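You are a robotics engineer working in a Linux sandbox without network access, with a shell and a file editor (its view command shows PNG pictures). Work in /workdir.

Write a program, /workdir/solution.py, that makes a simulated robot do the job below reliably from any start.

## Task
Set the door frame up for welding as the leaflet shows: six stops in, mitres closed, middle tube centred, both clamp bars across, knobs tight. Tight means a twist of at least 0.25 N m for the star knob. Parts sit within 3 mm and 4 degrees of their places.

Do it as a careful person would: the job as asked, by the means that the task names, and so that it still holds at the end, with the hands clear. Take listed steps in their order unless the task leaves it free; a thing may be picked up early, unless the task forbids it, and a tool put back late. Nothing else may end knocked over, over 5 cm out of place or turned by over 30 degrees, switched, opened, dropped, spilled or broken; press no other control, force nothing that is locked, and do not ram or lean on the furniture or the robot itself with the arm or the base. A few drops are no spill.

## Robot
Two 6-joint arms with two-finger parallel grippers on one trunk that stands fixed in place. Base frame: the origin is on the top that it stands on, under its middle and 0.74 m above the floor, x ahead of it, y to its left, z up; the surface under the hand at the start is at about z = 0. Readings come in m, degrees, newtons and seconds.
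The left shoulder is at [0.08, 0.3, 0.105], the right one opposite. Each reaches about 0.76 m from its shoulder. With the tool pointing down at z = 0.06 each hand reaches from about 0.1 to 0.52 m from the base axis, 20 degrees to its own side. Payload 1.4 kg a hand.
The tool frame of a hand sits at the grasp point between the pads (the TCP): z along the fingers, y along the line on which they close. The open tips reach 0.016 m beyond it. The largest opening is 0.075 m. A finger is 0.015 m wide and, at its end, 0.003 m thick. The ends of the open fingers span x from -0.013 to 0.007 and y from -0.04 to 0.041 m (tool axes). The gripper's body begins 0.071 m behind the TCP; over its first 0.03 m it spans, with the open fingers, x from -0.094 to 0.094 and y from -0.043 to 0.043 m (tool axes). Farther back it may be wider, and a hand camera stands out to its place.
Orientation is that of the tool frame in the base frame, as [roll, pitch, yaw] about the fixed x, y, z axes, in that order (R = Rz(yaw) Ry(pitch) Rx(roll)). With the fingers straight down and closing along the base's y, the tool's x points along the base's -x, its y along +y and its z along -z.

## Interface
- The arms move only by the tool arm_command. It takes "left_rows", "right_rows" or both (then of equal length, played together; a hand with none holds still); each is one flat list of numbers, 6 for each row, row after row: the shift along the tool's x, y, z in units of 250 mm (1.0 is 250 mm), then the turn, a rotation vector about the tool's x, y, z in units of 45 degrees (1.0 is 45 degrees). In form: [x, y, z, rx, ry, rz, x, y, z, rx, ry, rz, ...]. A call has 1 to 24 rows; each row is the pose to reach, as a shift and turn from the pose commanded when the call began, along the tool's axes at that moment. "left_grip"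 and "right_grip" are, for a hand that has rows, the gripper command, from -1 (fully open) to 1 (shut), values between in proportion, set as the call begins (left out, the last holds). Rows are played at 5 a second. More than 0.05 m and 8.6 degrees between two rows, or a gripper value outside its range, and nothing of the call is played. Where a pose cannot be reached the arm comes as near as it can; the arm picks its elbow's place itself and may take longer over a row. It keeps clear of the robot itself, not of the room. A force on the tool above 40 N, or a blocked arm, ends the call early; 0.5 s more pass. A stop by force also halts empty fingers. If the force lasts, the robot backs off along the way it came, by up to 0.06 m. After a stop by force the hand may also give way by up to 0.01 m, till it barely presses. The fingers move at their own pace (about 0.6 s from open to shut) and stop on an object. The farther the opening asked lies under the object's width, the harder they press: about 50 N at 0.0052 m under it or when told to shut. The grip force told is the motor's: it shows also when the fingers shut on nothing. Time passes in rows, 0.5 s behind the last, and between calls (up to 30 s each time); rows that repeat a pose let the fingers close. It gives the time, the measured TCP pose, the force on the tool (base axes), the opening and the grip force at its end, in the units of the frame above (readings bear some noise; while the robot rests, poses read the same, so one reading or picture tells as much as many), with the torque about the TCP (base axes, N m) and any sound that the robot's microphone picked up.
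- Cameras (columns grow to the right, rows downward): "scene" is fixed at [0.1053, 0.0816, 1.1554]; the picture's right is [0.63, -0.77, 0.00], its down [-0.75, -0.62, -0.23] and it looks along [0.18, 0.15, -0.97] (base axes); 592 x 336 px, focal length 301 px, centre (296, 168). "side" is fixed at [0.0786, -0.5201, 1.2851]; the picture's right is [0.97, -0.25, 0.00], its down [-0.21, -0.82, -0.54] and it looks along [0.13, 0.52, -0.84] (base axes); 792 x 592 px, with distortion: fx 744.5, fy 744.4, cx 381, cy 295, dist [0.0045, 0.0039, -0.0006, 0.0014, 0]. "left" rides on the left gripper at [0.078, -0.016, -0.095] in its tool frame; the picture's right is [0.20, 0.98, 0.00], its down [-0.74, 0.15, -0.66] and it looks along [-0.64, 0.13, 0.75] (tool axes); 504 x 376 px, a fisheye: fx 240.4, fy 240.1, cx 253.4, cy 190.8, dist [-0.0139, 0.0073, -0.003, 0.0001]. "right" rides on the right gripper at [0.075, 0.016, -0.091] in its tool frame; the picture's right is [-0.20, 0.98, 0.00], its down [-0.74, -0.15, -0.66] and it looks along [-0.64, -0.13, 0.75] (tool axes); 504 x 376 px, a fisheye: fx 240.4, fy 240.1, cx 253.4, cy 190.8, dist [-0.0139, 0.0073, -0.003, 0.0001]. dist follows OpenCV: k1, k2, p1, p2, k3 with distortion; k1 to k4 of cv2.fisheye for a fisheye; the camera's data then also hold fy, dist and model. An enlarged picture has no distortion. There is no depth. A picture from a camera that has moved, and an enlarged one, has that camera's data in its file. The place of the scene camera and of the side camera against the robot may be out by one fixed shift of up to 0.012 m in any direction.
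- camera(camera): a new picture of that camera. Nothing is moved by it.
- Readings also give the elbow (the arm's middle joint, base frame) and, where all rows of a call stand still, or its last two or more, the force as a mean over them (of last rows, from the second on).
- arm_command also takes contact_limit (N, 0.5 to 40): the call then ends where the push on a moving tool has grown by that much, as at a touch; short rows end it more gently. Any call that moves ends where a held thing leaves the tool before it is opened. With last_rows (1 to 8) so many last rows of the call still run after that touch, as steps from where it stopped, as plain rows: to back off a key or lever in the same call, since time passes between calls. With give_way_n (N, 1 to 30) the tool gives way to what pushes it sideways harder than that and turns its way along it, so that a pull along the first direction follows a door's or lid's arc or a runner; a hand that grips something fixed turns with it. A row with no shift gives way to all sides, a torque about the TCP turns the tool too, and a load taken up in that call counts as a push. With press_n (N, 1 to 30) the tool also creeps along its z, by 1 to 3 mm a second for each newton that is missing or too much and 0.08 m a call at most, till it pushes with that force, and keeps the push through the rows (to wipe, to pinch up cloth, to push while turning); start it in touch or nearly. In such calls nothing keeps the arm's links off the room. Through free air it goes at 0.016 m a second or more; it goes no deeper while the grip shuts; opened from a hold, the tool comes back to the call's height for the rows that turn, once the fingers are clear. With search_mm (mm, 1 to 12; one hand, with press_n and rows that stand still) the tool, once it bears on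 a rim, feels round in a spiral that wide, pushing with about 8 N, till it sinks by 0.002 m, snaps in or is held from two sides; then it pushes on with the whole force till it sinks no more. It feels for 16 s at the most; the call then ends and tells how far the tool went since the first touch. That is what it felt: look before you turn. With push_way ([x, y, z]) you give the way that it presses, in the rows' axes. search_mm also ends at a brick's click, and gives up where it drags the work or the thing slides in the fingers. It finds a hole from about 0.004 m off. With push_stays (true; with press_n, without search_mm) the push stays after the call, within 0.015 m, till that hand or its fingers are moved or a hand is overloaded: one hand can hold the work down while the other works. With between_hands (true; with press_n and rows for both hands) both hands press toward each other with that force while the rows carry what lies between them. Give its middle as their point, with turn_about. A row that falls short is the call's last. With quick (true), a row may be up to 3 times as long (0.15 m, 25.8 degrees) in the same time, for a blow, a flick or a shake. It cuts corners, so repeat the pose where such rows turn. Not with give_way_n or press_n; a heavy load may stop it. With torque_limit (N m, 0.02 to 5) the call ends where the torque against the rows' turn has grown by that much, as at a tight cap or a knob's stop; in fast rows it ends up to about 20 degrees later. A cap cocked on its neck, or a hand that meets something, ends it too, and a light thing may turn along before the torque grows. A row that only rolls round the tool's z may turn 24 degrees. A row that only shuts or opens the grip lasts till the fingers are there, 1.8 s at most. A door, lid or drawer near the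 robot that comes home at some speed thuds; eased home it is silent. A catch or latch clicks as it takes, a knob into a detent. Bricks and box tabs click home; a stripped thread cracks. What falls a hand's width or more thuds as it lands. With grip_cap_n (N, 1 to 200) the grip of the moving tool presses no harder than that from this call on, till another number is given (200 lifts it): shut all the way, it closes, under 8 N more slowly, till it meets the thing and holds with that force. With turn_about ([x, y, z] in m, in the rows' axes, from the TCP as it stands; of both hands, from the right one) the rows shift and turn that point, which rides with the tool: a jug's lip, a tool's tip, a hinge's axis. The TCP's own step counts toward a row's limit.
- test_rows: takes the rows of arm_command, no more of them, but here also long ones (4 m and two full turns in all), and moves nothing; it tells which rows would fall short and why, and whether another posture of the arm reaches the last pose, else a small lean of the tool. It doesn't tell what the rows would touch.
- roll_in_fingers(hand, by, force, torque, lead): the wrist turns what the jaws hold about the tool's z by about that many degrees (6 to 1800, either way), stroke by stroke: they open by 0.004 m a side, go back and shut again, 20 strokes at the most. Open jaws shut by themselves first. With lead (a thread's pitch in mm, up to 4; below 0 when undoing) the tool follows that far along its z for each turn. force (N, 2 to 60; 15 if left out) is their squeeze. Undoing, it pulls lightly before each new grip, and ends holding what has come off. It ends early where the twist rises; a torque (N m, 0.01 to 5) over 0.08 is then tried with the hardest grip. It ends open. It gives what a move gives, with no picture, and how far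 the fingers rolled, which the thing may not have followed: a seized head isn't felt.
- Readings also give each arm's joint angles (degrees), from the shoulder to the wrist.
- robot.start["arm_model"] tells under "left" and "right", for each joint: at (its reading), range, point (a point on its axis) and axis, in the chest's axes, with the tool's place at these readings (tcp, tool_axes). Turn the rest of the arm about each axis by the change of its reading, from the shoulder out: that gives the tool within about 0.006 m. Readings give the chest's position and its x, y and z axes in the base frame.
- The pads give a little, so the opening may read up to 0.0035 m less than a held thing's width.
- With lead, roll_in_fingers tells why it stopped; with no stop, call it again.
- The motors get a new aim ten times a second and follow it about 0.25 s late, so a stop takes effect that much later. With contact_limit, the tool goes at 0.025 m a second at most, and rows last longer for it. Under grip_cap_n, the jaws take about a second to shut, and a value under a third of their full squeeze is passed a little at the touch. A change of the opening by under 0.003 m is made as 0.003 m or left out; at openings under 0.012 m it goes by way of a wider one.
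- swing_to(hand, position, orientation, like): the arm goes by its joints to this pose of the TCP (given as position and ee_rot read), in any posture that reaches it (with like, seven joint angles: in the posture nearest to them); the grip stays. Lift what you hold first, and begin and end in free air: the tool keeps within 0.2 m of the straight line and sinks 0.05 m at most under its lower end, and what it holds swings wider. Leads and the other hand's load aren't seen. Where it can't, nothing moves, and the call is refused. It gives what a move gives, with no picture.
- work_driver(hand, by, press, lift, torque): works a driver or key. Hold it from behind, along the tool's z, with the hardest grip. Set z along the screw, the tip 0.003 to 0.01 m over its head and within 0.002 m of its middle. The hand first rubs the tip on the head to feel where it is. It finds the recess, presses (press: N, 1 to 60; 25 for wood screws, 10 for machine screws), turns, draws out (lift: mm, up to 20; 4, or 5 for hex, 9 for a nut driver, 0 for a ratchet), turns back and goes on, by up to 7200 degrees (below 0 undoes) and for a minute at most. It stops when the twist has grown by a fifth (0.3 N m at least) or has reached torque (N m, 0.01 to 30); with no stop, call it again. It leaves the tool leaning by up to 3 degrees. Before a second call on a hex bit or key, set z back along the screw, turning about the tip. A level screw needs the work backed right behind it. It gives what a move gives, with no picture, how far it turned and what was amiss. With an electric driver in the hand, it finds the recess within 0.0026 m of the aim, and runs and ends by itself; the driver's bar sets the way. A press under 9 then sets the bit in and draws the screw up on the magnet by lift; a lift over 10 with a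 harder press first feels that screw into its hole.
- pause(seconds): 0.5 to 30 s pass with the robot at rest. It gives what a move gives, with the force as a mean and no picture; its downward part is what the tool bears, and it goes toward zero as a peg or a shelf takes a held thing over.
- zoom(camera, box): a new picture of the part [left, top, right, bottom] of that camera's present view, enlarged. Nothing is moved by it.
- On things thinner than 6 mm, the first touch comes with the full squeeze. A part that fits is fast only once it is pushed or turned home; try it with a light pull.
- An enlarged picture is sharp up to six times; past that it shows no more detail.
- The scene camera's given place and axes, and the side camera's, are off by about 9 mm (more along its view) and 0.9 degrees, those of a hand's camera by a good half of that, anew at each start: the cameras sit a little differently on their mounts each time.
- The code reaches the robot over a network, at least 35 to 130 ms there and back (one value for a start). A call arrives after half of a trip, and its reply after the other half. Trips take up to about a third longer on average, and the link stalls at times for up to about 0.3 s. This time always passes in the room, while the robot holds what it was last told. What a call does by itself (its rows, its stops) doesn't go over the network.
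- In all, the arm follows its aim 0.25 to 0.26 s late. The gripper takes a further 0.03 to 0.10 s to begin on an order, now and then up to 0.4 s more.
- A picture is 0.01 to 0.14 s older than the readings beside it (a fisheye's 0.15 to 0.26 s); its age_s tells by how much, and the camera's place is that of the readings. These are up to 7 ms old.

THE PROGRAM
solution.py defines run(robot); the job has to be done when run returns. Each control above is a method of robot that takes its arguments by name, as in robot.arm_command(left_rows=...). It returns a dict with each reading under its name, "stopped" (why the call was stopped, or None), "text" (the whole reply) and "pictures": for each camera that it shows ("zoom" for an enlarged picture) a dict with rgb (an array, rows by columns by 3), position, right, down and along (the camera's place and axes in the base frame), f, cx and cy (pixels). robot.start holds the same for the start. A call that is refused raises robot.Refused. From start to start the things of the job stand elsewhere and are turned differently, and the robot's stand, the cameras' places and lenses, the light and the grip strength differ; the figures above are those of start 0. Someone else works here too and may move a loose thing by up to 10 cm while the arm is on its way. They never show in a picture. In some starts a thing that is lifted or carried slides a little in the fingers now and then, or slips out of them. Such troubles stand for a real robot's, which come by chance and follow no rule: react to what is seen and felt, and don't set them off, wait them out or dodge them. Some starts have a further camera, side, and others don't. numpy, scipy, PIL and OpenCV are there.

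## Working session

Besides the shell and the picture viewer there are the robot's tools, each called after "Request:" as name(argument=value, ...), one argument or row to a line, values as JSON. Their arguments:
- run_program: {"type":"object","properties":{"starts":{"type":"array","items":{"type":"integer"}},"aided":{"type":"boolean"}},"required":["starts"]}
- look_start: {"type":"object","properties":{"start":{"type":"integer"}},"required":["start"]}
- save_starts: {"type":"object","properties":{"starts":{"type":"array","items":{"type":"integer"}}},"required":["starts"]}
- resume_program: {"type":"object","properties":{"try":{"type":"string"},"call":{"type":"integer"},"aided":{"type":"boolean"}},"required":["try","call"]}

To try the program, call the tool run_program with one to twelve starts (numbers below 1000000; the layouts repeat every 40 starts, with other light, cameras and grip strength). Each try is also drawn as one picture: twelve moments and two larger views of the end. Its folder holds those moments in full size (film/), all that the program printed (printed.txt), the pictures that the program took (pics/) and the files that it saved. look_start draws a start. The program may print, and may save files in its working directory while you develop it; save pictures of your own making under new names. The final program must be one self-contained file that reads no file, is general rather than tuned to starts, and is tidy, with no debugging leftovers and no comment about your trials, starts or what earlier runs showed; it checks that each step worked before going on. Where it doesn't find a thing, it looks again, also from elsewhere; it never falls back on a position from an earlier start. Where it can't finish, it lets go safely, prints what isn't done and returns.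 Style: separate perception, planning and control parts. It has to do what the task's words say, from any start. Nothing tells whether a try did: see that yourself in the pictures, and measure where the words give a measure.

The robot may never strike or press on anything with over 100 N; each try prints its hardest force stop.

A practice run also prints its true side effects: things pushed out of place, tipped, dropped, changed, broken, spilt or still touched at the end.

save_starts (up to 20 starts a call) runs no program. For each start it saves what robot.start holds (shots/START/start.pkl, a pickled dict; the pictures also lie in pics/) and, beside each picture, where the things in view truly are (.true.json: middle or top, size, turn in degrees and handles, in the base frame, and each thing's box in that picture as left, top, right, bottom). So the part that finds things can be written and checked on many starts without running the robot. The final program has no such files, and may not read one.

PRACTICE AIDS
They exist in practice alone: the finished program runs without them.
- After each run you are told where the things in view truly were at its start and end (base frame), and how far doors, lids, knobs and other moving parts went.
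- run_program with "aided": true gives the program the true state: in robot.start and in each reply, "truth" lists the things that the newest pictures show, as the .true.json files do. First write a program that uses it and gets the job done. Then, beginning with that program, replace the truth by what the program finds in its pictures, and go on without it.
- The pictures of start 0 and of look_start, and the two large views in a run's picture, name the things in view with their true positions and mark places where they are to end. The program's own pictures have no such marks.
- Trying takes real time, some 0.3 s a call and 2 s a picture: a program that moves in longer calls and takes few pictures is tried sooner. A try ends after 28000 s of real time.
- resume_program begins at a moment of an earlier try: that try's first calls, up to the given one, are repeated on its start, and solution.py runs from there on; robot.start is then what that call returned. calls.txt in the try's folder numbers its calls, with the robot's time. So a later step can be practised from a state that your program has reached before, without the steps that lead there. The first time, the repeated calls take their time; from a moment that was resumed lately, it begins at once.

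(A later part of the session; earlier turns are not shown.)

```bash
cd /workdir && cat src/60_job.py
```

```text
# ======================================================================================
# The job
# ======================================================================================

class Job:
    """Sets the frame up step by step; after each move, good or bad, it looks again and goes on from what it sees."""

    def __init__(self, robot):
        self.robot, self.world, self.camera = robot, None, None
        self.arms = {hand: Arm(robot, hand) for hand in HANDS}
        self.models = {hand: arm.model for hand, arm in self.arms.items()}

    # ---- getting about

    def surroundings(self, arm):
        return Surroundings(self.world, self.models, arm.hand, arm.load)

    def travel(self, arm, q):
        """Takes one arm through the air to a posture, with the other one parked."""
        for other in self.arms.values():
            if other is not arm and q is not PARKED:
                self.park(other)
        points = hand_shape(arm.hand, round(arm.width / MM)).skin[::4]
        if arm.load:
            points = np.r_[points, apply(arm.held, arm.load.shape.skin[::2])]
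        arm.model.fix = np.eye(4)
        arm.follow(plan_path(self.surroundings(arm), arm.q, q, points))

    def hover_over(self, arm, tool):
        arm.model.fix = np.eye(4)
        q = arm.model.solve(raised(tool, HOVER))
        if not np.isfinite(q).all():
            raise Trouble('a place is out of reach')
        self.travel(arm, q)

    def park(self, arm):
        if not arm.parked:
            self.travel(arm, PARKED)
            arm.anchor()

    # ---- looking

    def get_ready(self):
        """Folds the arms away, finds the plate and what stands round it, and calibrates both arms on the plate."""
        rest = {hand: arm.q for hand, arm in self.arms.items()}
        for arm in self.arms.values():
            arm.anchor()
            arm.follow([TUCKED, np.r_[PARKED[0], TUCKED[1:]], PARKED])
        view = self.find_plate()
        view.camera = pose(self.camera_error()) @ view.camera
        self.world, self.camera.eye.camera = find_furniture(view), view.camera
        for hand, arm in self.arms.items():
            self.calibrate(arm, rest[hand])

    def find_plate(self):
        """Returns the view of a fixed camera that shows the plate."""
        for name in ('scene', 'scene', 'side'):
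            if name in self.robot.start['pictures']:
                self.camera = FixedCamera(self.robot, name)
                view = self.camera.overview()
                self.world = find_furniture(view)
                if self.world:
                    return view
        raise Trouble('the plate was not found')

    def camera_error(self):
        """How far the plate lies from where the fixed camera puts it, by a hand that sees nearly all its holes."""
        plate = self.world.plate
        arm = min(self.arms.values(), key=lambda arm: norm(arm_foot(arm.hand) - plate.position))
        for q in sorted(calibration_postures(self.surroundings(arm), plate, 0.07, 0), key=lambda q: abs(q[5])):
            self.travel(arm, q)
            view = arm.look(apply(plate.pose, HOLES), 0.08)
            eye = view.eye
            if match_holes(view, plate.pose, 0.11) >= len(HOLES) - 2:
                return (eye - view.eye) * [1, 1, 0]
        return np.zeros(3)

    def calibrate(self, arm, rest):
        world, sightings = self.world, []
        for attempt in range(3):
            for q in calibration_postures(self.surroundings(arm), world.plate, 0.035, attempt):
                self.travel(arm, q)
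                view = arm.look(apply(world.plate.pose, HOLES), 0.015)
                if match_holes(view, world.plate.pose, 0.055) and align_on_plate([view], world, 3 * MM, 1)[1] > 0.4:
                    sightings.append((arm.q, view.camera))
            if len(sightings) >= 7 and calibrate(arm.model, sightings, rest) < 1:
                return
        raise Trouble(f'the {arm.hand} hand does not see the plate well enough')

    def survey(self):
        for arm in self.arms.values():
            self.park(arm)
        update_parts(self.camera.overview(), self.world, trunks(self.models), self.camera.close_ups)

    def search(self, kind):
        """Looks over the table with the hands' cameras for a part that the fixed camera does not show."""
        world = self.world
        for arm, posture in itertools.product(self.arms.values(), SEARCH_POSTURES):
            try:
                self.travel(arm, posture)
            except NoWay:
                continue
            others, flat = [arm.fingers, world.plate, *trunks(self.models, arm.hand)], TableMap(arm.look(), world.table, 48)
            found = find_parts(flat, world, kind, 1, others, lambda points: [arm.look(points, 0.02)], 0.52)
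            if found:
                world.parts += found
                return
        world.sought.add(kind)
        raise Trouble(f'a {kind.name} was not found')

    def sight_plate(self, arm, near):
        """Corrects the arm's model by what its camera sees of the plate round a pose."""
        if arm.load:
            arm.load.pose = arm.load_pose
        for radius, shift, swing, searches in ((0.085, 2.5 * MM, 0.5, 1), (0.13, 5 * MM, 1.2, 3)):
            view = arm.look(near[:3, 3] + at_height(ring(radius, 8), 0))
            fix, share = align_on_plate([view], self.world, shift, swing, [arm.fingers], searches)
            if share > 0.35:
                arm.model.fix = fix @ arm.model.fix
                return
        raise Trouble('the plate does not show')

    def sight_part(self, arm, part):
        """Finds a part under the hand again. One that lies on the table corrects the arm's model."""
        if self.world.is_over_plate(part):
            self.sight_plate(arm, part.pose)
        view, others = arm.look(part.corners, 0.02), [arm.fingers, *self.world.bodies(part)]
        spread = [4 * MM, 4 * MM, 5 * MM, 6, 6, 4] if part.perched else [4 * MM, 4 * MM, 3 * MM, 0, 0, 3]
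        found, share = fit_body(part, [view], spread, others, searches=3)
        if share < 0.4:
            self.world.parts.remove(part)
            self.world.empty_places.append(part.position)
            raise Trouble(f'a {part.kind.name} is not where it was seen')
        shift = pose((part.position - found[:3, 3]) * (not part.perched))
        change = as_step(inverse(part.pose) @ shift @ found)
        arm.model.fix, part.pose = shift @ arm.model.fix, shift @ found
        if norm(change[:3]) > 6 * MM or norm(change[3:]) > 0.2:
            raise Trouble(f'a {part.kind.name} lies otherwise than it seemed')

    def sight_load(self, arm):
        """Finds how the held part sits in the fingers, where it may have slid."""
        part = arm.load
        part.pose = arm.load_pose
        view, fits = arm.look(part.corners, 0.012), []
        for slide, swing in ((2.5 * MM, 2), (6 * MM, 8)):
            spread = [slide, 0.8 * MM, slide, 0.5, swing, 0.5]
            fits.append(fit_body(part, [view], spread, [arm.fingers], arm.tool[:3, :3], searches=3))
            if fits[0][1] > 0.55:
                break
        part.pose, share = max(fits, key=lambda fit: fit[1])
        if share < 0.35:
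            raise Trouble(f'the {part.kind.name} does not show in the fingers')
        arm.held = inverse(arm.tool) @ part.pose

    # ---- picking up and putting down

    def come_down(self, arm, tool, slack):
        for height in (0.022, 0):
            arm.move_to(raised(tool, height))
            arm.settle(raised(tool, height), shift=slack, height=1.5 * MM + height, lean=1.2, spin=1, rounds=8)

    def pick_up(self, arm, hold):
        part = hold.site.part
        twin = inverse(part.pose) @ hold.at
        arm.set_opening(hold.opening, rows=1)
        self.hover_over(arm, hold.tool)
        self.sight_part(arm, part)
        part.pose = part.pose @ twin
        self.come_down(arm, part.pose @ hold.grasp, (hold.opening - hold.width) / 8)
        arm.grip(part, hold)

    def put_down(self, arm, hold):
        """Sets the load down on the table from the hover over it."""
        with contextlib.suppress(Trouble):
            self.sight_load(arm)
        arm.carry_to(raised(hold.at, 0.01))
        arm.settle_load(raised(hold.at, 0.01), shift=3 * MM, height=2 * MM, lean=1.2, spin=2, rounds=3)
        arm.carry_to(raised(hold.at, -4 * MM), 3 * MM, free=False)
        arm.release(hold.opening, hold.at)

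    def carry(self, start, goal):
        """Takes a part to the table or into a seat; if that fails, back to where it came from."""
        arm = self.arms[start.hand]
        self.pick_up(arm, start)
        try:
            arm.rise()
            self.hover_over(arm, goal.tool)
            if goal.site.seat:
                self.lower_into(arm, goal)
            else:
                self.put_down(arm, goal)
        except Trouble:
            self.world.failures.append((goal.hand, goal.tool))
            if arm.holding:
                retreat = plan_retreat(self.world, self.models, start)
                self.hover_over(arm, retreat.tool)
                self.put_down(arm, retreat)
            raise

    def rake(self, rake):
        """Pulls a part along the table with the shut fingers."""
        arm, shift = self.arms[rake.hand], (rake.end - rake.start)[:3, 3]
        arm.set_opening(0)
        self.hover_over(arm, rake.start)
        self.sight_part(arm, rake.part)
        self.come_down(arm, rake.start, 2 * MM)
        arm.move_to(rake.end, 6 * MM, free=False)
        arm.move_to(pose(4 * MM * (Z - unit(shift))) @ rake.end, free=False)
        self.world.parts.remove(rake.part)

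    # ---- seating

    def guide(self, arm, at, slack):
        """Settles the load at a pose over the plate by sight."""
        spin = np.degrees(0.4 * arm.load.kind.leeway / arm.load.shape.reach)
        arm.settle_load(at, shift=slack, height=1.2 * MM, spin=spin, sight=lambda: self.sight_plate(arm, at))

    def sink(self, arm, seat):
        """Lowers the load into a seat stage by stage. Tells whether it got down, or landed on something."""
        kind = arm.load.kind
        for index, stage in enumerate(kind.stages):
            at = seat @ pose(stage)
            arm.carry_to(at, 4 * MM, free=index == 0)
            if index and arm.load_pose[2, 3] - max(at[2, 3], seat[2, 3]) > (6 if kind is KNOB else 3.2) * MM:
                return False
            if index == 0 or kind.slack < 4 * MM:
                self.guide(arm, at, kind.slack if index else 0.5 * MM)
        return True

    def lower_into(self, arm, hold):
        """Brings the load from the hover into its seat, trying a little to the sides if it lands on something."""
        name, seat = arm.load.kind.name, between_neighbours(self.world, arm.load, hold.at)
        for x, y in ((0, 0), (0, 0), (1.2, 0), (-1.2, 0), (0, 1.2), (0, -1.2), (2.4, 0), (-2.4, 0)):
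            self.sight_load(arm)
            if (abs(as_step(arm.held @ hold.grasp)) > [0.015, 1, 0.007, 1, 0.2, 1]).any():
                raise Trouble(f'a {name} has slid too far in the fingers')
            self.sight_plate(arm, hold.at)
            if self.sink(arm, seat @ pose([x * MM, y * MM, 0])):
                return
            arm.carry_to(raised(hold.at, HOVER))
        raise Trouble(f'a {name} does not go into its place')

    def grip_in_seat(self, start, goal):
        """Grips a part that lies about in its seat; the shutting fingers set it right sideways."""
        arm, part = self.arms[start.hand], start.site.part
        arm.set_opening(start.opening, rows=1)
        self.hover_over(arm, start.tool)
        self.sight_plate(arm, goal.at)
        self.come_down(arm, start.tool, (start.opening - start.width) / 8)
        part.pose = goal.at @ pose((inverse(goal.at) @ start.at)[0, 3] * X)
        arm.settle(part.pose @ start.grasp, shift=0.8 * MM, height=1.5 * MM, spin=0.3, sight=lambda: self.sight_plate(arm, goal.at))
        arm.grip(part, start)

    def press_home(self, arm, hold):
        """Pushes a part that has been let go with one of the open fingers, so that it lines up on its stops."""
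        tool, way = arm.tool, (hold.opening - hold.width) / 2 + hold.site.kind.press
        arm.move_to(pose(way * hold.at[:3, 1]) @ tool, 3 * MM, free=False)
        arm.move_to(tool)

    def stroke(self, arm, axis, tool):
        """Turns the knob on by one stroke from a tool pose. Tells whether it is tight."""
        while True:
            try:
                arm.circle(axis, tool, KNOB_STROKE, free=False, torque_limit=0.55)
                stopped = False
            except Stopped:
                stopped = True
            if stopped or arm.twist > 0.3:
                arm.circle(axis, tool, arm.angle_about(axis, tool) + KNOB_PROBE, free=False)
                if arm.twist > 0.5:
                    return True
            if not stopped or arm.angle_about(axis, tool) > KNOB_STROKE - KNOB_PROBE:
                return False

    def screw_on(self, arm, hold):
        """Winds the knob in the fingers down its stud, stroke by stroke, until it is tight. Returns the last stroke's angle."""
        knob, tool = arm.load, raised(hold.at @ inverse(arm.held), 5 * MM * (not arm.load.seat))
        knob.seat = hold.site.seat
        for _ in range(28):
            if self.stroke(arm, hold.at, tool):
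                self.world.tight.add(knob.seat)
                return arm.angle_about(hold.at, tool)
            arm.release(KNOB_OPENING, hold.at)
            tool = hold.tool
            arm.circle(hold.at, tool, 0, step=7)
            arm.settle(tool, shift=1.5 * MM, height=1.5 * MM, lean=1, spin=3, rounds=4)
            arm.grip(knob, hold)
        knob.seat = None
        raise Trouble('a knob does not get tight')

    def move(self, start, goal):
        """Takes a part from one place to the next, or sets it right where it is."""
        arm, part, seat = self.arms[start.hand], start.site.part, goal.site.seat
        step = as_step(inverse(start.tool) @ goal.tool)
        if seat and part.kind is KNOB and part.seat:
            goal.site.part = part
            self.grip_in_seat(goal, goal)
        elif seat and norm(step[:3]) < 7 * MM and norm(step[3:]) < 0.12:
            self.grip_in_seat(start, goal)
            self.guide(arm, goal.at @ pose(part.kind.stages[-1]), part.kind.slack)
        else:
            part.seat = None
            self.carry(start, goal)
        if seat:
            turned = self.screw_on(arm, goal) if part.kind is KNOB else 0
            arm.release(goal.opening, goal.at @ turn(Z, -turned))
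            part.seat = seat
            self.world.settings[part.kind, seat] += 1
            if part.kind.press:
                self.press_home(arm, goal)

    # ---- the whole

    def let_go(self):
        """Sets down what a hand still holds, opens it and lifts it clear."""
        for arm in self.arms.values():
            if arm.parked:
                continue
            with contextlib.suppress(Trouble):
                if arm.holding:
                    lowest = apply(arm.load_pose, arm.load.shape.corners)[:, 2].min()
                    for _ in range(int(lowest / 0.006) + 1):
                        aim = raised(arm.tool, -0.009)
                        arm.move_to(aim, free=False)
                        if arm.tool[2, 3] - aim[2, 3] > 0.006:
                            break
            with contextlib.suppress(Trouble):
                if arm.holding:
                    arm.release(arm.width + 0.014, arm.load_pose)
                arm.load = None
                arm.rise()

    def step(self):
        """Looks, and does the next thing. Tells whether there was one."""
        self.survey()
        action = plan_next(self.world, self.models)
        if isinstance(action, Kind):
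            self.search(action)
        elif action:
            first = (action.hand, action.start) if isinstance(action, Rake) else (action[0].hand, action[0].tool)
            self.world.failures.append(first)
            self.rake(action) if isinstance(action, Rake) else self.move(*action)
            self.world.failures.pop()
            self.arms[first[0]].rise()
        return bool(action)

    def work(self):
        troubles = collections.Counter()
        for _ in range(120):
            try:
                if not self.step():
                    break
            except Trouble as trouble:
                print(f'Looking again: {trouble}.')
                self.let_go()
                troubles[str(trouble)] += 1
                if troubles[str(trouble)] >= (2 if 'not found' in str(trouble) else 8):
                    break
        for arm in self.arms.values():
            with contextlib.suppress(Trouble):
                self.park(arm)


def what_is_left(world):
    """What is not done, in words."""
    left = []
    for kind, _ in STEPS:
        left += [f'no {kind.name} at {name}' for name in world.open_seats(kind)]
        for part in world.of_kind(kind):
            if part.seat and kind is KNOB and part.seat not in world.tight:
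                left.append(f'the knob on {part.seat} is not tight')
            elif part.seat and kind is not KNOB and world.misfit(part) > 3 * MM:
                left.append(f'the {kind.name} at {part.seat} is out of place')
    return left


def run(robot):
    job = Job(robot)
    try:
        job.get_ready()
    except Trouble as trouble:
        print(f'Nothing is done: {trouble}.')
        return
    job.work()
    left = what_is_left(job.world)
    print('Not done: ' + '; '.join(left) + '.' if left else 'The door frame is set up.')
```

```bash
cd /workdir && cat src/50_control.py src/25_world.py
```

```text
# ======================================================================================
# Control
# ======================================================================================

class Stopped(Trouble):
    """The robot ended a move early."""


def fewest_joints(J, error, scatter):
    """Joint changes that take most of an error away, using no joint whose scatter costs more than it gains."""
    best = (np.inf, None)
    for used in itertools.product((False, True), repeat=6):
        part = J * used
        change = np.linalg.solve(part.T @ part + 0.5 * np.eye(6), part.T @ error)
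        cost = ((error - part @ change) ** 2).sum() + 0.4 * ((part * scatter) ** 2).sum() + 0.1 * sum(used) + 0.5 * change @ change
        if any(used) and cost < best[0]:
            best = (cost, change)
    return best[1]


class Arm:
    """Drives one arm by its joints and makes up for their friction and backlash.

    A joint trails its command by a lag that depends on the way it last moved, and the link
    trails the motor by the backlash. Joint angles in and out of this class are the links'.
    """
    LAG = np.array([[-0.42, -1.25, -1.40, -1.35, -1.0, -0.75], [0.42, 1.15, 0.90, 1.30, 1.0, 0.75]])
    BACKLASH = np.array([0.135, 0.07, 0.04, 0.07, 0.15, 0.065])
    BREAKAWAY = np.array([0.25, 0.35, 0.30, 0.35, 0.30, 0.25])      # what a pulse needs beyond the lag
    SCATTER = np.array([0.10, 0.20, 0.27, 0.20, 0.10, 0.10])        # how far a pulse misses its aim
    REST = 0.75                                                     # share of the lag kept at rest
    ROW_SHIFT, ROW_TURN = 0.042, np.radians(7.8)

    def __init__(self, robot, hand):
        self.robot, self.hand = robot, hand
        self.read, self.play = np.zeros(6), np.zeros(6)     # the motors' angles, and the links' against them
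        self._take(robot.start)
        self.eye = View(robot.start['pictures'][hand])
        self.model = ArmModel(hand, inverse(self.read_pose) @ self.eye.given, self.permits)
        self.lag, self.breakaway = self.LAG.copy(), np.tile(self.BREAKAWAY, (2, 1))
        self.way, self.command = np.ones(6), self.read
        self.load = None            # the part in the fingers
        self.held = None            # its pose in the tool frame

    # ---- state

    def _take(self, reply):
        rotation = Rotation.from_euler('xyz', reply[self.hand + '_ee_rot'], degrees=True).as_matrix()
        self.read_pose = pose(reply[self.hand + '_position'], rotation)
        read = joint_angles(self.hand, self.read_pose)
        if not np.isfinite(read).all():
            read = np.delete(np.array(reply[self.hand + '_joint angles'], float), 2)
        self.read, self.play = read, np.clip(self.play - 0.7 * (read - self.read), -self.BACKLASH, self.BACKLASH)
        self.width, self.twist = reply[self.hand + '_width'], abs(reply[self.hand + '_ft_torque'][2])

    @property
    def q(self):
        return self.read + self.play

    @property
    def tool(self):
        return self.model.tool(self.q)

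    @property
    def load_pose(self):
        return self.tool @ self.held

    @property
    def holding(self):
        return self.load is not None and self.width > 0.008

    @property
    def parked(self):
        return abs(self.q - PARKED).max() < 4

    @property
    def fingers(self):
        return Body(finger_shape(round(self.width / MM)), self.tool)

    @staticmethod
    def _friction(q):
        """How the friction scales with the posture: the shoulder's grows with the reach."""
        scale = np.ones(6)
        scale[1] = 0.5 + 0.66 * np.sin(np.radians(q[1])) + 0.35 * np.sin(np.radians(q[1] + q[2] - ELBOW_BEND))
        return np.maximum(scale, 0.5)

    def _command_for(self, q, share=1.0):
        return q + self.BACKLASH * self.way + share * np.where(self.way > 0, self.lag[1], self.lag[0]) * self._friction(q)

    # ---- calls

    def anchor(self):
        """Commands the arm to where it is, so that it is known from where the relative rows count."""
        q = self.command = np.clip(self.read, JOINT_MIN + 1, JOINT_MAX - 1)
        T = tool_pose(self.hand, q)
        with contextlib.suppress(self.robot.Refused):
            self._take(self.robot.swing_to(
                hand=self.hand, position=T[:3, 3].tolist(), like=np.insert(q, 2, 0).tolist(),
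                orientation=Rotation.from_matrix(T[:3, :3]).as_euler('xyz', degrees=True).tolist()))

    def _rows(self, commands):
        steps = as_step(inverse(tool_pose(self.hand, self.command)) @ tool_pose(self.hand, commands))
        for before, rotation in zip(steps[:, 3:], steps[1:, 3:]):
            if norm(rotation - before) > np.pi:     # keeps the turns counting on past half a circle
                rotation -= 2 * np.pi * unit(rotation)
        return {self.hand + '_rows': (steps / np.repeat([0.25, np.pi / 4], 3)).ravel().tolist()}

    def _send(self, commands, **options):
        """Plays joint commands as rows, split where a row or a call would be too long."""
        joints = [self.command]
        for q in np.clip(commands, JOINT_MIN + 0.3, JOINT_MAX - 0.3):
            for count in itertools.count(1):
                between = np.linspace(joints[-1], q, count + 1)
                T = tool_pose(self.hand, between)
                steps = as_step(inverse(T[:-1]) @ T[1:])
                if norm(steps[:, :3]).max() < self.ROW_SHIFT and norm(steps[:, 3:]).max() < self.ROW_TURN:
                    break
            joints += list(between[1:])
        joints = np.array(joints[1:])
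        for batch in np.array_split(joints, -(-len(joints) // 18)):
            reply = self.robot.arm_command(**self._rows(batch), **options)
            self._take(reply)
            self.command = batch[-1]
            if reply['stopped'] or 'out of reach' in reply['text']:
                self.anchor()
            if reply['stopped']:
                raise Stopped(reply['stopped'])
            if 'would meet' in reply['text']:
                raise Trouble('the robot is in its own way')

    def permits(self, path):
        """Asks the robot, without moving, whether it would let the arm go through some postures."""
        legs = np.diff(np.r_[[self.q], path], axis=0)
        lengths = abs(legs).max(1) + 1e-6
        counts = 1 + (lengths / lengths.sum() * (24 - len(legs))).astype(int)
        commands = np.concatenate([np.linspace(end - leg, end, count + 1)[1:] + np.clip(4 * leg, *1.3 * self.LAG)
                                   for end, leg, count in zip(path, legs, counts)])
        try:
            reply = self.robot.test_rows(**self._rows(np.clip(commands, JOINT_MIN + 1, JOINT_MAX - 1)))
        except self.robot.Refused:
            return True
        return 'would meet' not in reply['text']

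    # ---- moves

    def follow(self, path, free=True, **options):
        """Moves through joint angles; in free air the joints' lags are learnt from the outcome."""
        last, command, commands, travel = self.q, self.command, [], np.zeros(6)
        for q in path:
            moving, before = abs(q - last) > 0.08, self.way
            self.way = np.where(moving, np.sign(q - last), self.way)
            if (self.way != before).any() or not commands:
                commands.append(np.where(moving & ((self.way != before) | (not commands)),
                                         self._command_for(last, self.REST), command))
            command = np.where(moving, self._command_for(q), command)
            commands.append(command)
            travel = travel * (self.way == before) + moving * abs(q - last)
            last = np.where(moving, q, last)
        self._send(commands + [command], **options)
        self.play = np.where(travel > 0.6, -self.BACKLASH * self.way, self.play)
        if free:
            seen = (self.command - self.read) / self._friction(self.read)
            for joint in np.flatnonzero(travel > 0.8):
                side = int(self.way[joint] > 0)
                usual = self.LAG[side, joint]
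                self.lag[side, joint] += 0.3 * (np.clip(seen[joint], usual - 0.8, usual + 0.8) - self.lag[side, joint])

    def move_to(self, tool, step=0.012, **options):
        self.follow(straight(self.model, self.tool, tool, step), **options)

    def rise(self):
        """Goes straight up to the hover, as far as the arm reaches."""
        path = self.model.solve(raised(self.tool, np.linspace(0, HOVER, 5)[1:]))
        self.follow(path[np.isfinite(path).all(1)])

    def angle_about(self, axis, tool):
        """How far the tool has gone clockwise from a pose about the z of another."""
        return -heading((inverse(axis) @ self.tool @ inverse(tool) @ axis)[:3, 0])

    def circle(self, axis, tool, angle, step=4, **options):
        """Goes round the z of one pose until the tool stands clockwise by an angle from another."""
        now = self.angle_about(axis, tool)
        angles = np.linspace(now, angle, int(abs(angle - now) / step) + 2)[1:]
        path = self.model.solve(axis @ turn(Z, -angles) @ inverse(axis) @ tool)
        if not np.isfinite(path).all():
            raise Trouble('a place is out of reach')
        self.follow(path, **options)

    def nudge(self, change):
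        """Moves joints by fractions of a degree: a short pulse breaks each loose, friction stops it."""
        before, moving = self.q, change != 0
        self.way = np.where(moving, np.sign(change), self.way)
        side, joints = (self.way > 0).astype(int), np.arange(6)
        rest = np.where(moving, self._command_for(before, self.REST), self.command)
        pulse = self._command_for(before + 1.2 * change) + self.way * self.breakaway[side, joints]
        after = self._command_for(before + change, self.REST)
        self._send([rest, np.where(moving, pulse, rest), np.where(moving, after, rest)])
        short = (change - (self.q - before)) * self.way
        self.breakaway[side, joints] += moving * np.clip(0.6 * short, -0.15, 0.15)
        self.breakaway = np.clip(self.breakaway, -0.3, 0.9)

    def settle(self, target, point=None, shift=0.5 * MM, height=MM, lean=0.6, spin=0.4, rounds=20, sight=None):
        """Brings the tool to a pose, judged at a point that rides with it. Tells whether it got there.

        The function sight, if given, corrects the arm's model before the pose counts as reached.
        """
        point = target[:3, 3] if point is None else point
        scale, confirmed = np.array([shift, shift, height, lean, lean, spin]), sight is None
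        for _ in range(rounds):
            wanted = target @ inverse(self.tool)
            here = apply(inverse(wanted), point[None])[0]
            error = np.r_[point - here, np.degrees(as_step(wanted)[3:])] / scale
            if max(norm(error[:2]), abs(error[2]), norm(error[3:5]), abs(error[5])) > 1:
                J = self.model.jacobian(self.q, here) / scale[:, None]
                self.nudge(np.clip(fewest_joints(J, error, self.SCATTER), -2, 2))
                confirmed = sight is None
            elif confirmed:
                return True
            else:
                sight()
                confirmed = True
        return False

    def carry_to(self, at, step=0.012, **options):
        self.move_to(at @ inverse(self.held), step, **options)

    def settle_load(self, at, **precision):
        return self.settle(at @ inverse(self.held), at[:3, 3], **precision)

    def set_opening(self, opening, rows=4, **options):
        self._send([self.command] * rows, **{self.hand + '_grip': 1 - 2 * min(opening / FULL_OPENING, 1)}, **options)

    def grip(self, part, hold):
        """Shuts the fingers on a part, which they centre and turn to lie along them."""
        self.set_opening(0)
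        self.load = part
        off = as_step(inverse(self.tool) @ part.pose @ hold.grasp)
        self.held = small_move(off * [1, 0, 1, 0, 1, 0]) @ inverse(hold.grasp)
        if abs(self.width + 1.5 * MM - hold.width) > 6 * MM:
            self.release(hold.opening, part.pose)
            raise Trouble(f'the fingers missed a {part.kind.name}')

    def release(self, opening, at):
        self.load.pose, self.load = at, None
        self.set_opening(opening)

    # ---- pictures

    def look(self, points=None, margin=0):
        """A picture from the hand: the whole, or enlarged round some points."""
        camera = self.eye.camera = self.tool @ self.model.mount
        if points is None:
            picture = self.robot.camera(camera=self.hand)['pictures'][self.hand]
        else:
            pixels, border = self.eye.pixels(points), margin / self.eye.pixel_size(points).mean()
            low = np.clip(pixels.min(0) - border, 0, self.eye.size - 20)
            high = np.clip(pixels.max(0) + border, low + 20, self.eye.size)
            picture = self.robot.zoom(camera=self.hand, box=[*map(float, low), *map(float, high)])['pictures']['zoom']
        return View(picture, camera)


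class FixedCamera:
    """Takes enlarged pictures with a camera that overlooks the table."""

    def __init__(self, robot, name):
        self.robot, self.name, self.eye = robot, name, View(robot.start['pictures'][name])

    def _zoom(self, corner, size):
        return self.robot.zoom(camera=self.name, box=np.r_[corner, corner + size].tolist())['pictures']['zoom']

    def overview(self, tiles=3):
        """A sharp picture of all that it sees."""
        whole, size = self.robot.camera(camera=self.name)['pictures'][self.name], self.eye.size / tiles
        pictures = [self._zoom(corner * size, size) for corner in lattice(range(tiles), range(tiles))]
        return View(stitch(whole, pictures, tiles), self.eye.camera)

    def close_ups(self, points):
        """The sharpest pictures that it gives of some points, in tiles."""
        pixels, size = self.eye.pixels(points), self.eye.size / 6
        counts = np.minimum(np.ceil(np.ptp(pixels, axis=0) / size), 6).astype(int)
        first = np.clip((pixels.min(0) + pixels.max(0) - counts * size) / 2, 0, self.eye.size - counts * size)
        return [View(self._zoom(first + corner * size, size), self.eye.camera) for corner in lattice(*map(range, counts))]


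# ======================================================================================
# Model of the workplace
# ======================================================================================

class Part(Body):
    """A loose part; seat names its place on the plate once it is there."""

    def __init__(self, kind, at):
        super().__init__(kind.shape, at)
        self.kind, self.seat = kind, None

    @property
    def perched(self):
        """Whether it lies on something else than the table."""
        corners = self.corners
        low = corners[corners[:, 2] < 3 * MM] - self.position
        return not len(low) or (low @ unit(low.mean(0) * [1, 1, 0])).min() > 0.02


def misfit(kind, at, seat):
    """How far the worse end of a part lies from its place in a seat, in the best of its twin poses."""
    ends = np.outer([-1, 1], X) * (kind.patch[0] - kind.patch[1]) / 2 + 5 * MM * Z
    return norm(apply(at @ kind.twins, ends) - apply(seat, ends)).max(1).min()


class World:
    """What has been found on the table so far."""

    def __init__(self, plate):
        self.plate = Body(PLATE, plate)
        self.rack, self.leaflet, self.wall = None, None, None
        self.table = plate[:2, 3] + oblong(-0.25, 0.25, -0.45, 0.45)    # an outline
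        self.parts = []
        self.settings = collections.Counter()   # how often each kind was set down in each of its seats
        self.tight = set()                      # the seats whose knobs are tight
        self.failures = []                      # hands, each with a tool pose that came to nothing
        self.empty_places = []                  # where a hand did not find the part that it came for
        self.sought = set()                     # the kinds of which the hands' cameras found no more

    @property
    def studs(self):
        return [Body(STUD, self.plate.pose @ pose(at)) for at in STUDS]

    def bodies(self, without=None):
        known = [self.plate, *self.studs, self.rack, self.leaflet, self.wall, POLE, *self.parts]
        return [body for body in known if body is not None and body is not without]

    def of_kind(self, kind):
        return [part for part in self.parts if part.kind is kind]

    def loose(self, kind=None):
        return [part for part in self.parts if not part.seat and kind in (None, part.kind)]

    def open_seats(self, kind):
        taken = [part.seat for part in self.of_kind(kind)]
        return {name: at for name, at in dict(STEPS)[kind].items() if name not in taken}

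    def seat_pose(self, kind, name):
        return self.plate.pose @ dict(STEPS)[kind][name]

    def misfit(self, part):
        return misfit(part.kind, part.pose, self.seat_pose(part.kind, part.seat))

    def is_over_plate(self, part):
        return self.plate.top_over(part.corners).max() > 0.8 * PLATE_TOP

    def ground_under(self, points):
        """The height of what a part could lie on at the places of some points."""
        middle, drilled = points.mean(0), [(self.plate, HOLES), (self.rack, RACK_HOLES)]
        ground = np.zeros(len(points))
        for body, holes in drilled + [(part, None) for part in self.parts]:
            if body is not None and norm(body.position - middle) < body.shape.reach + norm(points - middle).max():
                solid = holes is None or nearest(points, apply(body.pose, holes))[1] > 8 * MM
                ground = np.maximum(ground, body.top_over(points) * solid)
        return ground

    def laid_down(self, shape, at):
        """How a shape comes to rest when it is lowered from a level pose; what it barely touches does not hold it."""
        levers = shape.skin @ at[:3, :3].T
        ground = np.min([self.ground_under(at[:3, 3] + levers + shift) for shift in at_height(ring(2.5 * MM, 4), 0)], 0)
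        needed = ground - levers[:, 2]
        height, slope = needed.max(), np.zeros(2)
        if np.ptp(ground) > 3 * MM:
            lowest = linprog(X, -at_height(levers[:, :2], 1)[:, [2, 0, 1]], -needed, bounds=[(0, 1)] + [(-0.7, 0.7)] * 2).x
            if lowest[0] < height - 2 * MM:
                height, slope = lowest[0], lowest[1:]
        tilt = turn(unit(np.cross([*slope, 0], Z)), np.degrees(np.arctan(norm(slope))))
        return pose([*at[:2, 3], height], tilt[:3, :3] @ at[:3, :3])

    def room_on_table(self, point):
        return cv2.pointPolygonTest(self.table.astype(np.float32), (float(point[0]), float(point[1])), True)


def clearance(points, bodies, limit=0.02):
    """How far points lie from the nearest body, up to a limit."""
    flat = points.reshape(-1, 3)
    low, high, out = flat.min(0) - limit, flat.max(0) + limit, np.full(len(flat), limit)
    for body in bodies:
        corners = body.corners
        if (corners.max(0) > low).all() and (corners.min(0) < high).all():
            out = np.minimum(out, body.distance(flat, limit))
    return out.reshape(points.shape[:-1])
```

```bash
cd /workdir && cat src/20_kin.py src/30_view.py src/31_fit.py
```

```text
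# ======================================================================================
# Model of the robot
# ======================================================================================

HANDS = {'left': -1, 'right': 1}            # the arms are mirror images
SHOULDER_OUT, SHOULDER_UP = 0.02, 0.105
UPPER_ARM, FOREARM, WRIST = 0.26403, 0.25224, 0.074
ELBOW_BEND = 13.762
WRIST_TO_TCP = np.array([0.044, 0, 0.1663])
JOINT_MIN = np.array([-148, -88, 2, -88, 2, -118.0])
JOINT_MAX = np.array([173, 118, 175, 88, 178, 118.0])
TUCKED = np.array([0, 10, 78, 80, 90, 0.0])
PARKED = np.array([-143, 32, 50, 85, 90, 0.0])
SEARCH_POSTURES = np.array([[azimuth, shoulder, 92 - shoulder, 86, 90, 0.0]
                            for shoulder, way in ((-25, 1), (10, -1), (32, 1)) for azimuth in range(-90, 121, 30)[::way]])
FULL_OPENING = 0.075
# In millimetres: a height along the tool's z, the finger's back edge in x and its thickness there.
FINGER_PROFILE = ((-66, -98, 30), (-55, -98, 27), (-42, -66, 21), (-13, -33, 8), (16, -7, 3))
FINGER_FRONT = 7


def arm_foot(hand):
    return np.array([0.06, -0.3 * HANDS[hand], 0])


def arm_points(hand, q):
    """Shoulder, elbow, wrist and wrist roll joint for joint angles q."""
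    azimuth = np.radians(HANDS[hand] * q[..., 0])
    out = np.stack([np.cos(azimuth), np.sin(azimuth), 0 * azimuth], -1)
    points = [arm_foot(hand) + SHOULDER_OUT * out + SHOULDER_UP * Z]
    pitches = np.radians(np.cumsum(q[..., 1:4], -1) - [0, ELBOW_BEND, 0])
    for i, length in enumerate((UPPER_ARM, FOREARM, WRIST)):
        pitch = pitches[..., i, None]
        points.append(points[-1] + length * (np.sin(pitch) * out + np.cos(pitch) * Z))
    return points


def tool_pose(hand, q):
    side = HANDS[hand]
    axes = (turn(Z, side * q[..., 0]) @ turn(Y, q[..., 1:4].sum(-1))
            @ turn(X, side * (q[..., 4] - 90)) @ turn(Z, side * q[..., 5]))
    return pose(arm_points(hand, q)[-1]) @ axes @ pose(WRIST_TO_TCP)


def joint_angles(hand, T):
    """Joint angles with the elbow up for tool poses T; not a number where out of reach."""
    side = HANDS[hand]
    wrist = T[..., :3, 3] - T[..., :3, :3] @ WRIST_TO_TCP - arm_foot(hand) - SHOULDER_UP * Z
    azimuth = heading(wrist)
    M = turn(Z, -azimuth) @ T
    pitch = np.arctan2(M[..., 0, 2], M[..., 2, 2]) % (2 * np.pi)
    out = norm(wrist[..., :2]) - SHOULDER_OUT - WRIST * np.sin(pitch)
    up = wrist[..., 2] - WRIST * np.cos(pitch)
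    cosine = (out ** 2 + up ** 2 - UPPER_ARM ** 2 - FOREARM ** 2) / (2 * UPPER_ARM * FOREARM)
    bend = np.arccos(np.where(abs(cosine) < 1, cosine, np.nan))
    shoulder = np.degrees(np.arctan2(out, up) - np.arctan2(FOREARM * np.sin(bend), UPPER_ARM + FOREARM * cosine))
    elbow = np.degrees(bend) + ELBOW_BEND
    sideways = np.degrees(np.arcsin(np.clip(M[..., 1, 2], -1, 1)))
    roll = np.degrees(np.arctan2(M[..., 1, 0], M[..., 1, 1]))
    return np.stack([side * azimuth, shoulder, elbow, np.degrees(pitch) - shoulder - elbow,
                     90 - side * sideways, side * roll], -1)


def joint_room(q, bend=14):
    """Degrees left to the nearest joint limit or to the elbow's least bend; negative if out of reach."""
    low = np.maximum(JOINT_MIN, [-180, -30, ELBOW_BEND + bend, -180, 0, -180])
    return np.nan_to_num(np.minimum(q - low, JOINT_MAX - q).min(-1), nan=-99)


@functools.lru_cache(maxsize=64)
def finger_shape(opening):
    """The fingers at an opening in whole millimetres, in the tool frame."""
    half = opening / 2
    finger = loft(*((oblong(back, FINGER_FRONT, half, half + thickness), z) for z, back, thickness in FINGER_PROFILE))
    return Shape(*(one[i:i + 2] for one in (finger, finger * [1, -1, 1]) for i in range(len(finger) - 1)))


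@functools.lru_cache(maxsize=64)
def hand_shape(hand, opening):
    """The fingers, the gripper's body and the camera."""
    rail, side = opening / 2 + 30, 16 * HANDS[hand]
    return Shape(*finger_shape(opening).lofts, block(-98, 7, -rail, rail, -71, -65), block(-95, 5, -47, 47, -92, -71),
                 lathe((31, -200), (31, -92), at=(-44, 0), count=12), block(0, 72, -12, 12, -128, -104),
                 block(68, 104, side - 18, side + 18, -127, -91))


def trunk_shape(hand, q):
    lofts = [block(-36, 36, -100, 100, 0, 6), lathe((45, 0), (50, 150), count=12)]
    if q is not None:
        joints = np.array(arm_points(hand, np.array(q))) - arm_foot(hand)
        ball = lathe((35, -45), (52, 0), (35, 45), count=8)
        lofts += [np.concatenate([one + ball, other + ball]) for one, other in zip(joints, joints[1:])]
    return Shape(*lofts)


class ArmModel:
    """Where an arm and its camera truly are at given joint readings."""

    def __init__(self, hand, mount, permits):
        self.hand = hand
        self.permits = permits          # tells whether the robot lets the arm go through some postures
        self.zero = np.zeros(6)         # true minus read joint angles
        self.foot = np.eye(4)           # how far the arm as a whole is out
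        self.mount = mount              # the camera in the tool frame
        self.fix = np.eye(4)            # a correction from sight that holds for nearby postures

    def tool(self, q):
        return self.fix @ self.foot @ tool_pose(self.hand, q + self.zero)

    def solve(self, tool):
        return joint_angles(self.hand, inverse(self.fix @ self.foot) @ tool) - self.zero

    def links(self, q):
        """Points along the middle of the arm from the elbow on."""
        _, elbow, wrist, roll = arm_points(self.hand, q + self.zero)
        line = np.concatenate([np.linspace(elbow, wrist, 7, axis=-2), np.linspace(wrist, roll, 3, axis=-2)], -2)
        return apply(self.foot, line)

    def jacobian(self, q, point):
        """Shift (m) and turn (degrees) of a point that rides with the tool, per degree of each joint."""
        moved = self.tool(q + 0.01 * np.eye(6)) @ inverse(self.tool(q))
        shift = apply(moved, point[None])[:, 0] - point
        return np.concatenate([shift, np.degrees(as_step(moved)[:, 3:])], 1).T / 0.01

    def trunk(self, q=None):
        """The arm's base, and with joint angles its links, as a body."""
        return Body(trunk_shape(self.hand, None if q is None else tuple(q)), self.foot @ pose(arm_foot(self.hand)))


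def trunks(models, away=None):
    """The parked arms as bodies; of an arm that is away, only the base."""
    return [model.trunk(None if hand == away else PARKED) for hand, model in models.items()]


POLE = Body(Shape(lathe((55, 0), (55, 45), count=12), lathe((40, 45), (40, 105), at=(-5, 0), count=12),
                  loft((ring(28, 12) - [10, 0], 105), (ring(28, 12) - [150, 0], 550))), np.eye(4))


# ======================================================================================
# Perception
# ======================================================================================

class View:
    """A picture with its camera. The pose's x is the picture's right, y its down, z its view."""

    def __init__(self, picture, camera=None):
        self.picture, self.rgb = picture, picture['rgb']
        axes = np.stack([picture['right'], picture['down'], picture['along']], 1)
        self.given = pose(picture['position'], Rotation.from_matrix(axes).as_matrix())
        self.camera = self.given if camera is None else camera
        self.focal = np.array([picture['f'], picture.get('fy', picture['f'])])
        self.centre = np.array([picture['cx'], picture['cy']]) - 0.5
        self.size = np.array(self.rgb.shape[1::-1])
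        self.fisheye = picture['dist'] if picture.get('model') == 'fisheye' else None

    @property
    def eye(self):
        return self.camera[:3, 3]

    def tones(self):
        """Brightness and two colour differences, against the picture's usual brightness."""
        rgb = cv2.GaussianBlur(self.rgb.astype(np.float32), (0, 0), 0.8) / (np.median(self.rgb) + 10)
        return (rgb @ np.array([[1, 3, 2], [1, -3, 2], [1, 0, -4]]) / 3).astype(np.float32)

    def _bend(self, angle):
        return np.polyval(np.r_[self.fisheye[::-1], 1], angle ** 2)

    def pixels(self, points):
        local = (points - self.eye) @ self.camera[:3, :3]
        if self.fisheye is None:
            flat = local[..., :2] / np.maximum(local[..., 2:], 1e-3)
        else:
            angle = np.arctan2(norm(local[..., :2]), local[..., 2])
            flat = unit(local[..., :2]) * (angle * self._bend(angle))[..., None]
        return self.centre + self.focal * flat

    def rays(self, pixels):
        flat = (np.asarray(pixels, float) - self.centre) / self.focal
        if self.fisheye is None:
            return unit(at_height(flat, 1)) @ self.camera[:3, :3].T
        angle = norm(flat)
        for _ in range(3):
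            angle = norm(flat) / self._bend(angle)
        local = np.concatenate([unit(flat) * np.sin(angle)[..., None], np.cos(angle)[..., None]], -1)
        return local @ self.camera[:3, :3].T

    def on_level(self, pixels, z):
        """Where the pixels' rays meet the level z."""
        rays = self.rays(pixels)
        return self.eye + rays * ((z - self.eye[2]) / np.minimum(rays[..., 2:], -1e-3))

    def shows(self, pixels, border=2):
        return ((pixels >= border) & (pixels <= self.size - 1 - border)).all(-1)

    def pixel_size(self, points):
        return norm(points - self.eye) / self.focal[0]


def sample(image, pixels):
    """Image values at pixels (rows x columns x 2)."""
    pixels = pixels.astype(np.float32)
    return cv2.remap(image, pixels[..., 0], pixels[..., 1], cv2.INTER_LINEAR, borderMode=cv2.BORDER_REPLICATE)


def robust_solve(misses, spread, scale, rounds):
    """Gauss-Newton fit of unknowns with given spreads that plays down misses over scale.

    The function misses sets the unknowns as it goes. Returns its last result.
    """
    spread = np.asarray(spread, float)
    x, left = np.zeros(len(spread)), misses(0 * spread)
    for index in range(rounds):
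        if index < 4:
            J = np.stack([misses(x + step) - left for step in np.diag(spread * 1e-3)], 1) * 1e3
        weight = 1 / (1 + (left / (scale * (20 if index == 0 else 1))) ** 2)
        x = x - spread * np.linalg.solve(J.T @ (J * weight[:, None]) + np.eye(len(x)), J.T @ (weight * left) + x / spread)
        left = misses(x)
    return left


def stitch(whole, tiles, scale):
    """One large picture from enlarged tiles of a camera's picture, evened out in brightness."""
    size = np.array(whole['rgb'].shape[1::-1]) * scale
    big = dict(whole, f=whole['f'] * scale, cx=whole['cx'] * scale, cy=whole['cy'] * scale)
    coarse = cv2.resize(whole['rgb'], tuple(size))
    big['rgb'] = coarse.copy()
    for tile in tiles:
        ratio = big['f'] / tile['f']
        move = np.array([[ratio, 0, big['cx'] - 0.5 - ratio * (tile['cx'] - 0.5)],
                         [0, ratio, big['cy'] - 0.5 - ratio * (tile['cy'] - 0.5)]])
        placed = cv2.warpAffine(tile['rgb'], move, tuple(size), borderMode=cv2.BORDER_REPLICATE)
        covered = cv2.warpAffine(np.ones(tile['rgb'].shape[:2], np.uint8), move, tuple(size), flags=cv2.INTER_NEAREST) > 0
        gain = coarse[covered].mean(0) / placed[covered].mean(0)
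        big['rgb'][covered] = np.minimum(placed[covered] * gain, 255)
    return big


# ---- fitting shapes to edges

def visible_marks(body, view, others):
    """Places and directions of the body's edge marks that a view should show."""
    marks = body.shape.edges_seen_from(apply(inverse(body.pose), view.eye[None])[0])
    points, ways = apply(body.pose, marks[:, 0]), marks[:, 1] @ body.pose[:3, :3].T
    keep = view.shows(view.pixels(points), 4)
    for other in [body, *others]:
        if keep.any() and other.may_hide(view.eye, body):
            keep[keep] = ~other.hides(view.eye, points[keep])
    return points[keep], ways[keep]


def unhidden(body, views, others):
    """The share of a body's edges in the views that other bodies leave free."""
    free, whole = (sum(len(visible_marks(body, view, some)[0]) for view in views) for some in (others, ()))
    return free / max(whole, 1)


def edges_across(view, points, ways, reach):
    """Looks for edges on lines across marks. Returns the lines' directions, and offsets and strengths along them."""
    pixels = view.pixels(points)
    along = unit(view.pixels(points + 0.1 * MM * ways) - pixels)
    across = along[:, ::-1] * [1, -1]
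    offsets = np.arange(-reach - 1.0, reach + 2)
    lines = pixels[:, None] + offsets[:, None] * across[:, None]
    left, middle, right = (sample(view.tones, lines + side * along[:, None]) for side in (-1.5, 0, 1.5))
    slope = norm(np.gradient(left + middle + right, axis=1)) / 3
    before, here, after = slope[:, :-2], slope[:, 1:-1], slope[:, 2:]
    clean = np.maximum(here - norm(right - left)[:, 1:-1] / 3, 0)
    strength = clean ** 2 / (clean ** 2 + 0.025 ** 2) * (here > before) * (here >= after) * view.shows(lines[:, 1:-1])
    exact = offsets[1:-1] + np.clip(0.5 * (before - after) / np.minimum(before + after - 2 * here, -1e-9), -0.5, 0.5)
    return across, exact, strength


def fit_body(body, views, spread, others=(), axes=np.eye(3), searches=1):
    """Moves a body until its edges lie on those in the views.

    spread holds how far it may be out (m and degrees) along and about the given axes. Without
    searches it only snaps to edges near by. Returns the pose and the share of marks that found an edge.
    """
    spread = np.r_[spread[:3], np.radians(spread[3:])]
    frame = pose(body.position, axes)
    start = inverse(frame) @ body.pose

    def placed(x):
        return frame @ small_move(x * spread) @ start

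    def measure(x, wide=False):
        """Edges on lines across the marks, and how the marks shift along these lines with the unknowns."""
        moved = Body(body.shape, placed(x))
        seen = [(view, *visible_marks(moved, view, others)) for view in views]
        seen = [entry for entry in seen if len(entry[1])]
        if sum(len(points) for _, points, _ in seen) < 12:
            raise Trouble('too little shows')
        nudged = np.array([placed(x + step) for step in 0.01 * np.eye(6)]) @ inverse(moved.pose)
        shifts = np.concatenate([view.pixels(apply(nudged, points)) - view.pixels(points) for view, points, _ in seen], 1) / 0.01
        swing = np.median(np.sqrt((shifts ** 2).sum((0, 2)) / 2))
        reach = int(np.clip(3.5 * swing, 8, 120)) if wide else 8
        across, offsets, strength = map(np.concatenate, zip(*(edges_across(*entry, reach) for entry in seen)))
        J = (shifts * across).sum(-1).T
        return J, worth_of_marks(J), offsets, strength, swing

    def refined(x):
        for blurs in ((3, 2, 1.5), (1.5, 1.2, 1, 1)):
            x, share = snap(x, blurs, *measure(x)[:4])
        return x, share

    try:
        guesses = [np.zeros(6)]
        if searches:
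            guesses = best_guesses(searches, *measure(guesses[0], wide=True))
        x, share = max(map(refined, guesses), key=lambda fit: fit[1] - 0.004 * fit[0] @ fit[0])
    except Trouble:
        return body.pose, 0.0
    return placed(x), share


def worth_of_marks(J):
    """Weights that let the few marks at a long thing's ends count against the many along its sides."""
    worth = np.ones(len(J))
    for _ in range(2):
        leverage = (J @ np.linalg.inv(J.T @ (J * worth[:, None]) + 30 * np.eye(6)) * J).sum(1)
        worth = np.clip(leverage / (leverage.mean() + 1e-12), 0.25, 4)
    return worth / worth.mean()


def best_guesses(searches, J, worth, offsets, strength, swing):
    """Random searches, narrowing in, for unlike moves that lay many marks on edges."""
    rng, reach = np.random.default_rng(0), offsets.shape[1] // 2
    few = np.searchsorted(np.cumsum(worth), (np.arange(250) + 0.5) * worth.sum() / 250)
    J, strength, found = J[few], strength[few], []
    scatters = (1.3, 0.45, 0.15, 0.05)
    nearness = []
    for scatter in scatters:
        blur = max(0.22 * scatter * swing, 1.2)
        steps = np.arange(-int(2 * blur), int(2 * blur) + 1)
        nearness.append(grey_dilation(strength, structure=-(steps[None] / (2 * blur)) ** 2))
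    for _ in range(searches):
        guesses = np.zeros((1, 6))
        for count, scatter, near in zip((4000, 1500, 1000, 600), scatters, nearness):
            guesses = np.r_[guesses, guesses[rng.integers(len(guesses), size=count)] + scatter * rng.normal(size=(count, 6))]
            places = np.clip((guesses @ J.T).round().astype(int) + reach, 0, 2 * reach)
            score = near[np.arange(len(J)), places].mean(1) - 0.004 * (guesses ** 2).sum(1)
            for earlier in found:
                score -= 0.3 * (abs((guesses - earlier) @ J.T).mean(1) < 2)
            guesses = guesses[np.argsort(-score)[:count // 60]]
        found.append(guesses[0])
    return found


def snap(x, blurs, J, worth, offsets, strength):
    """Pulls each mark to the edges near it, by least squares. Returns the unknowns and the share of marks on an edge."""
    step = np.zeros(6)
    for blur in np.repeat(blurs, 3):
        pull = strength * np.exp(-0.5 * ((offsets - (J @ step)[:, None]) / blur) ** 2)
        total = pull.sum(1)
        weight = worth * total / (total + 0.3) / (blur ** 2 * 4)
        aim = (pull * offsets).sum(1) / (total + 1e-9)
        step = np.linalg.solve(J.T @ (J * weight[:, None]) + np.eye(6), J.T @ (weight * aim) - x)
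    return x + step, (worth * (strength * (abs(offsets - (J @ step)[:, None]) < 1.5)).max(1)).mean()
```

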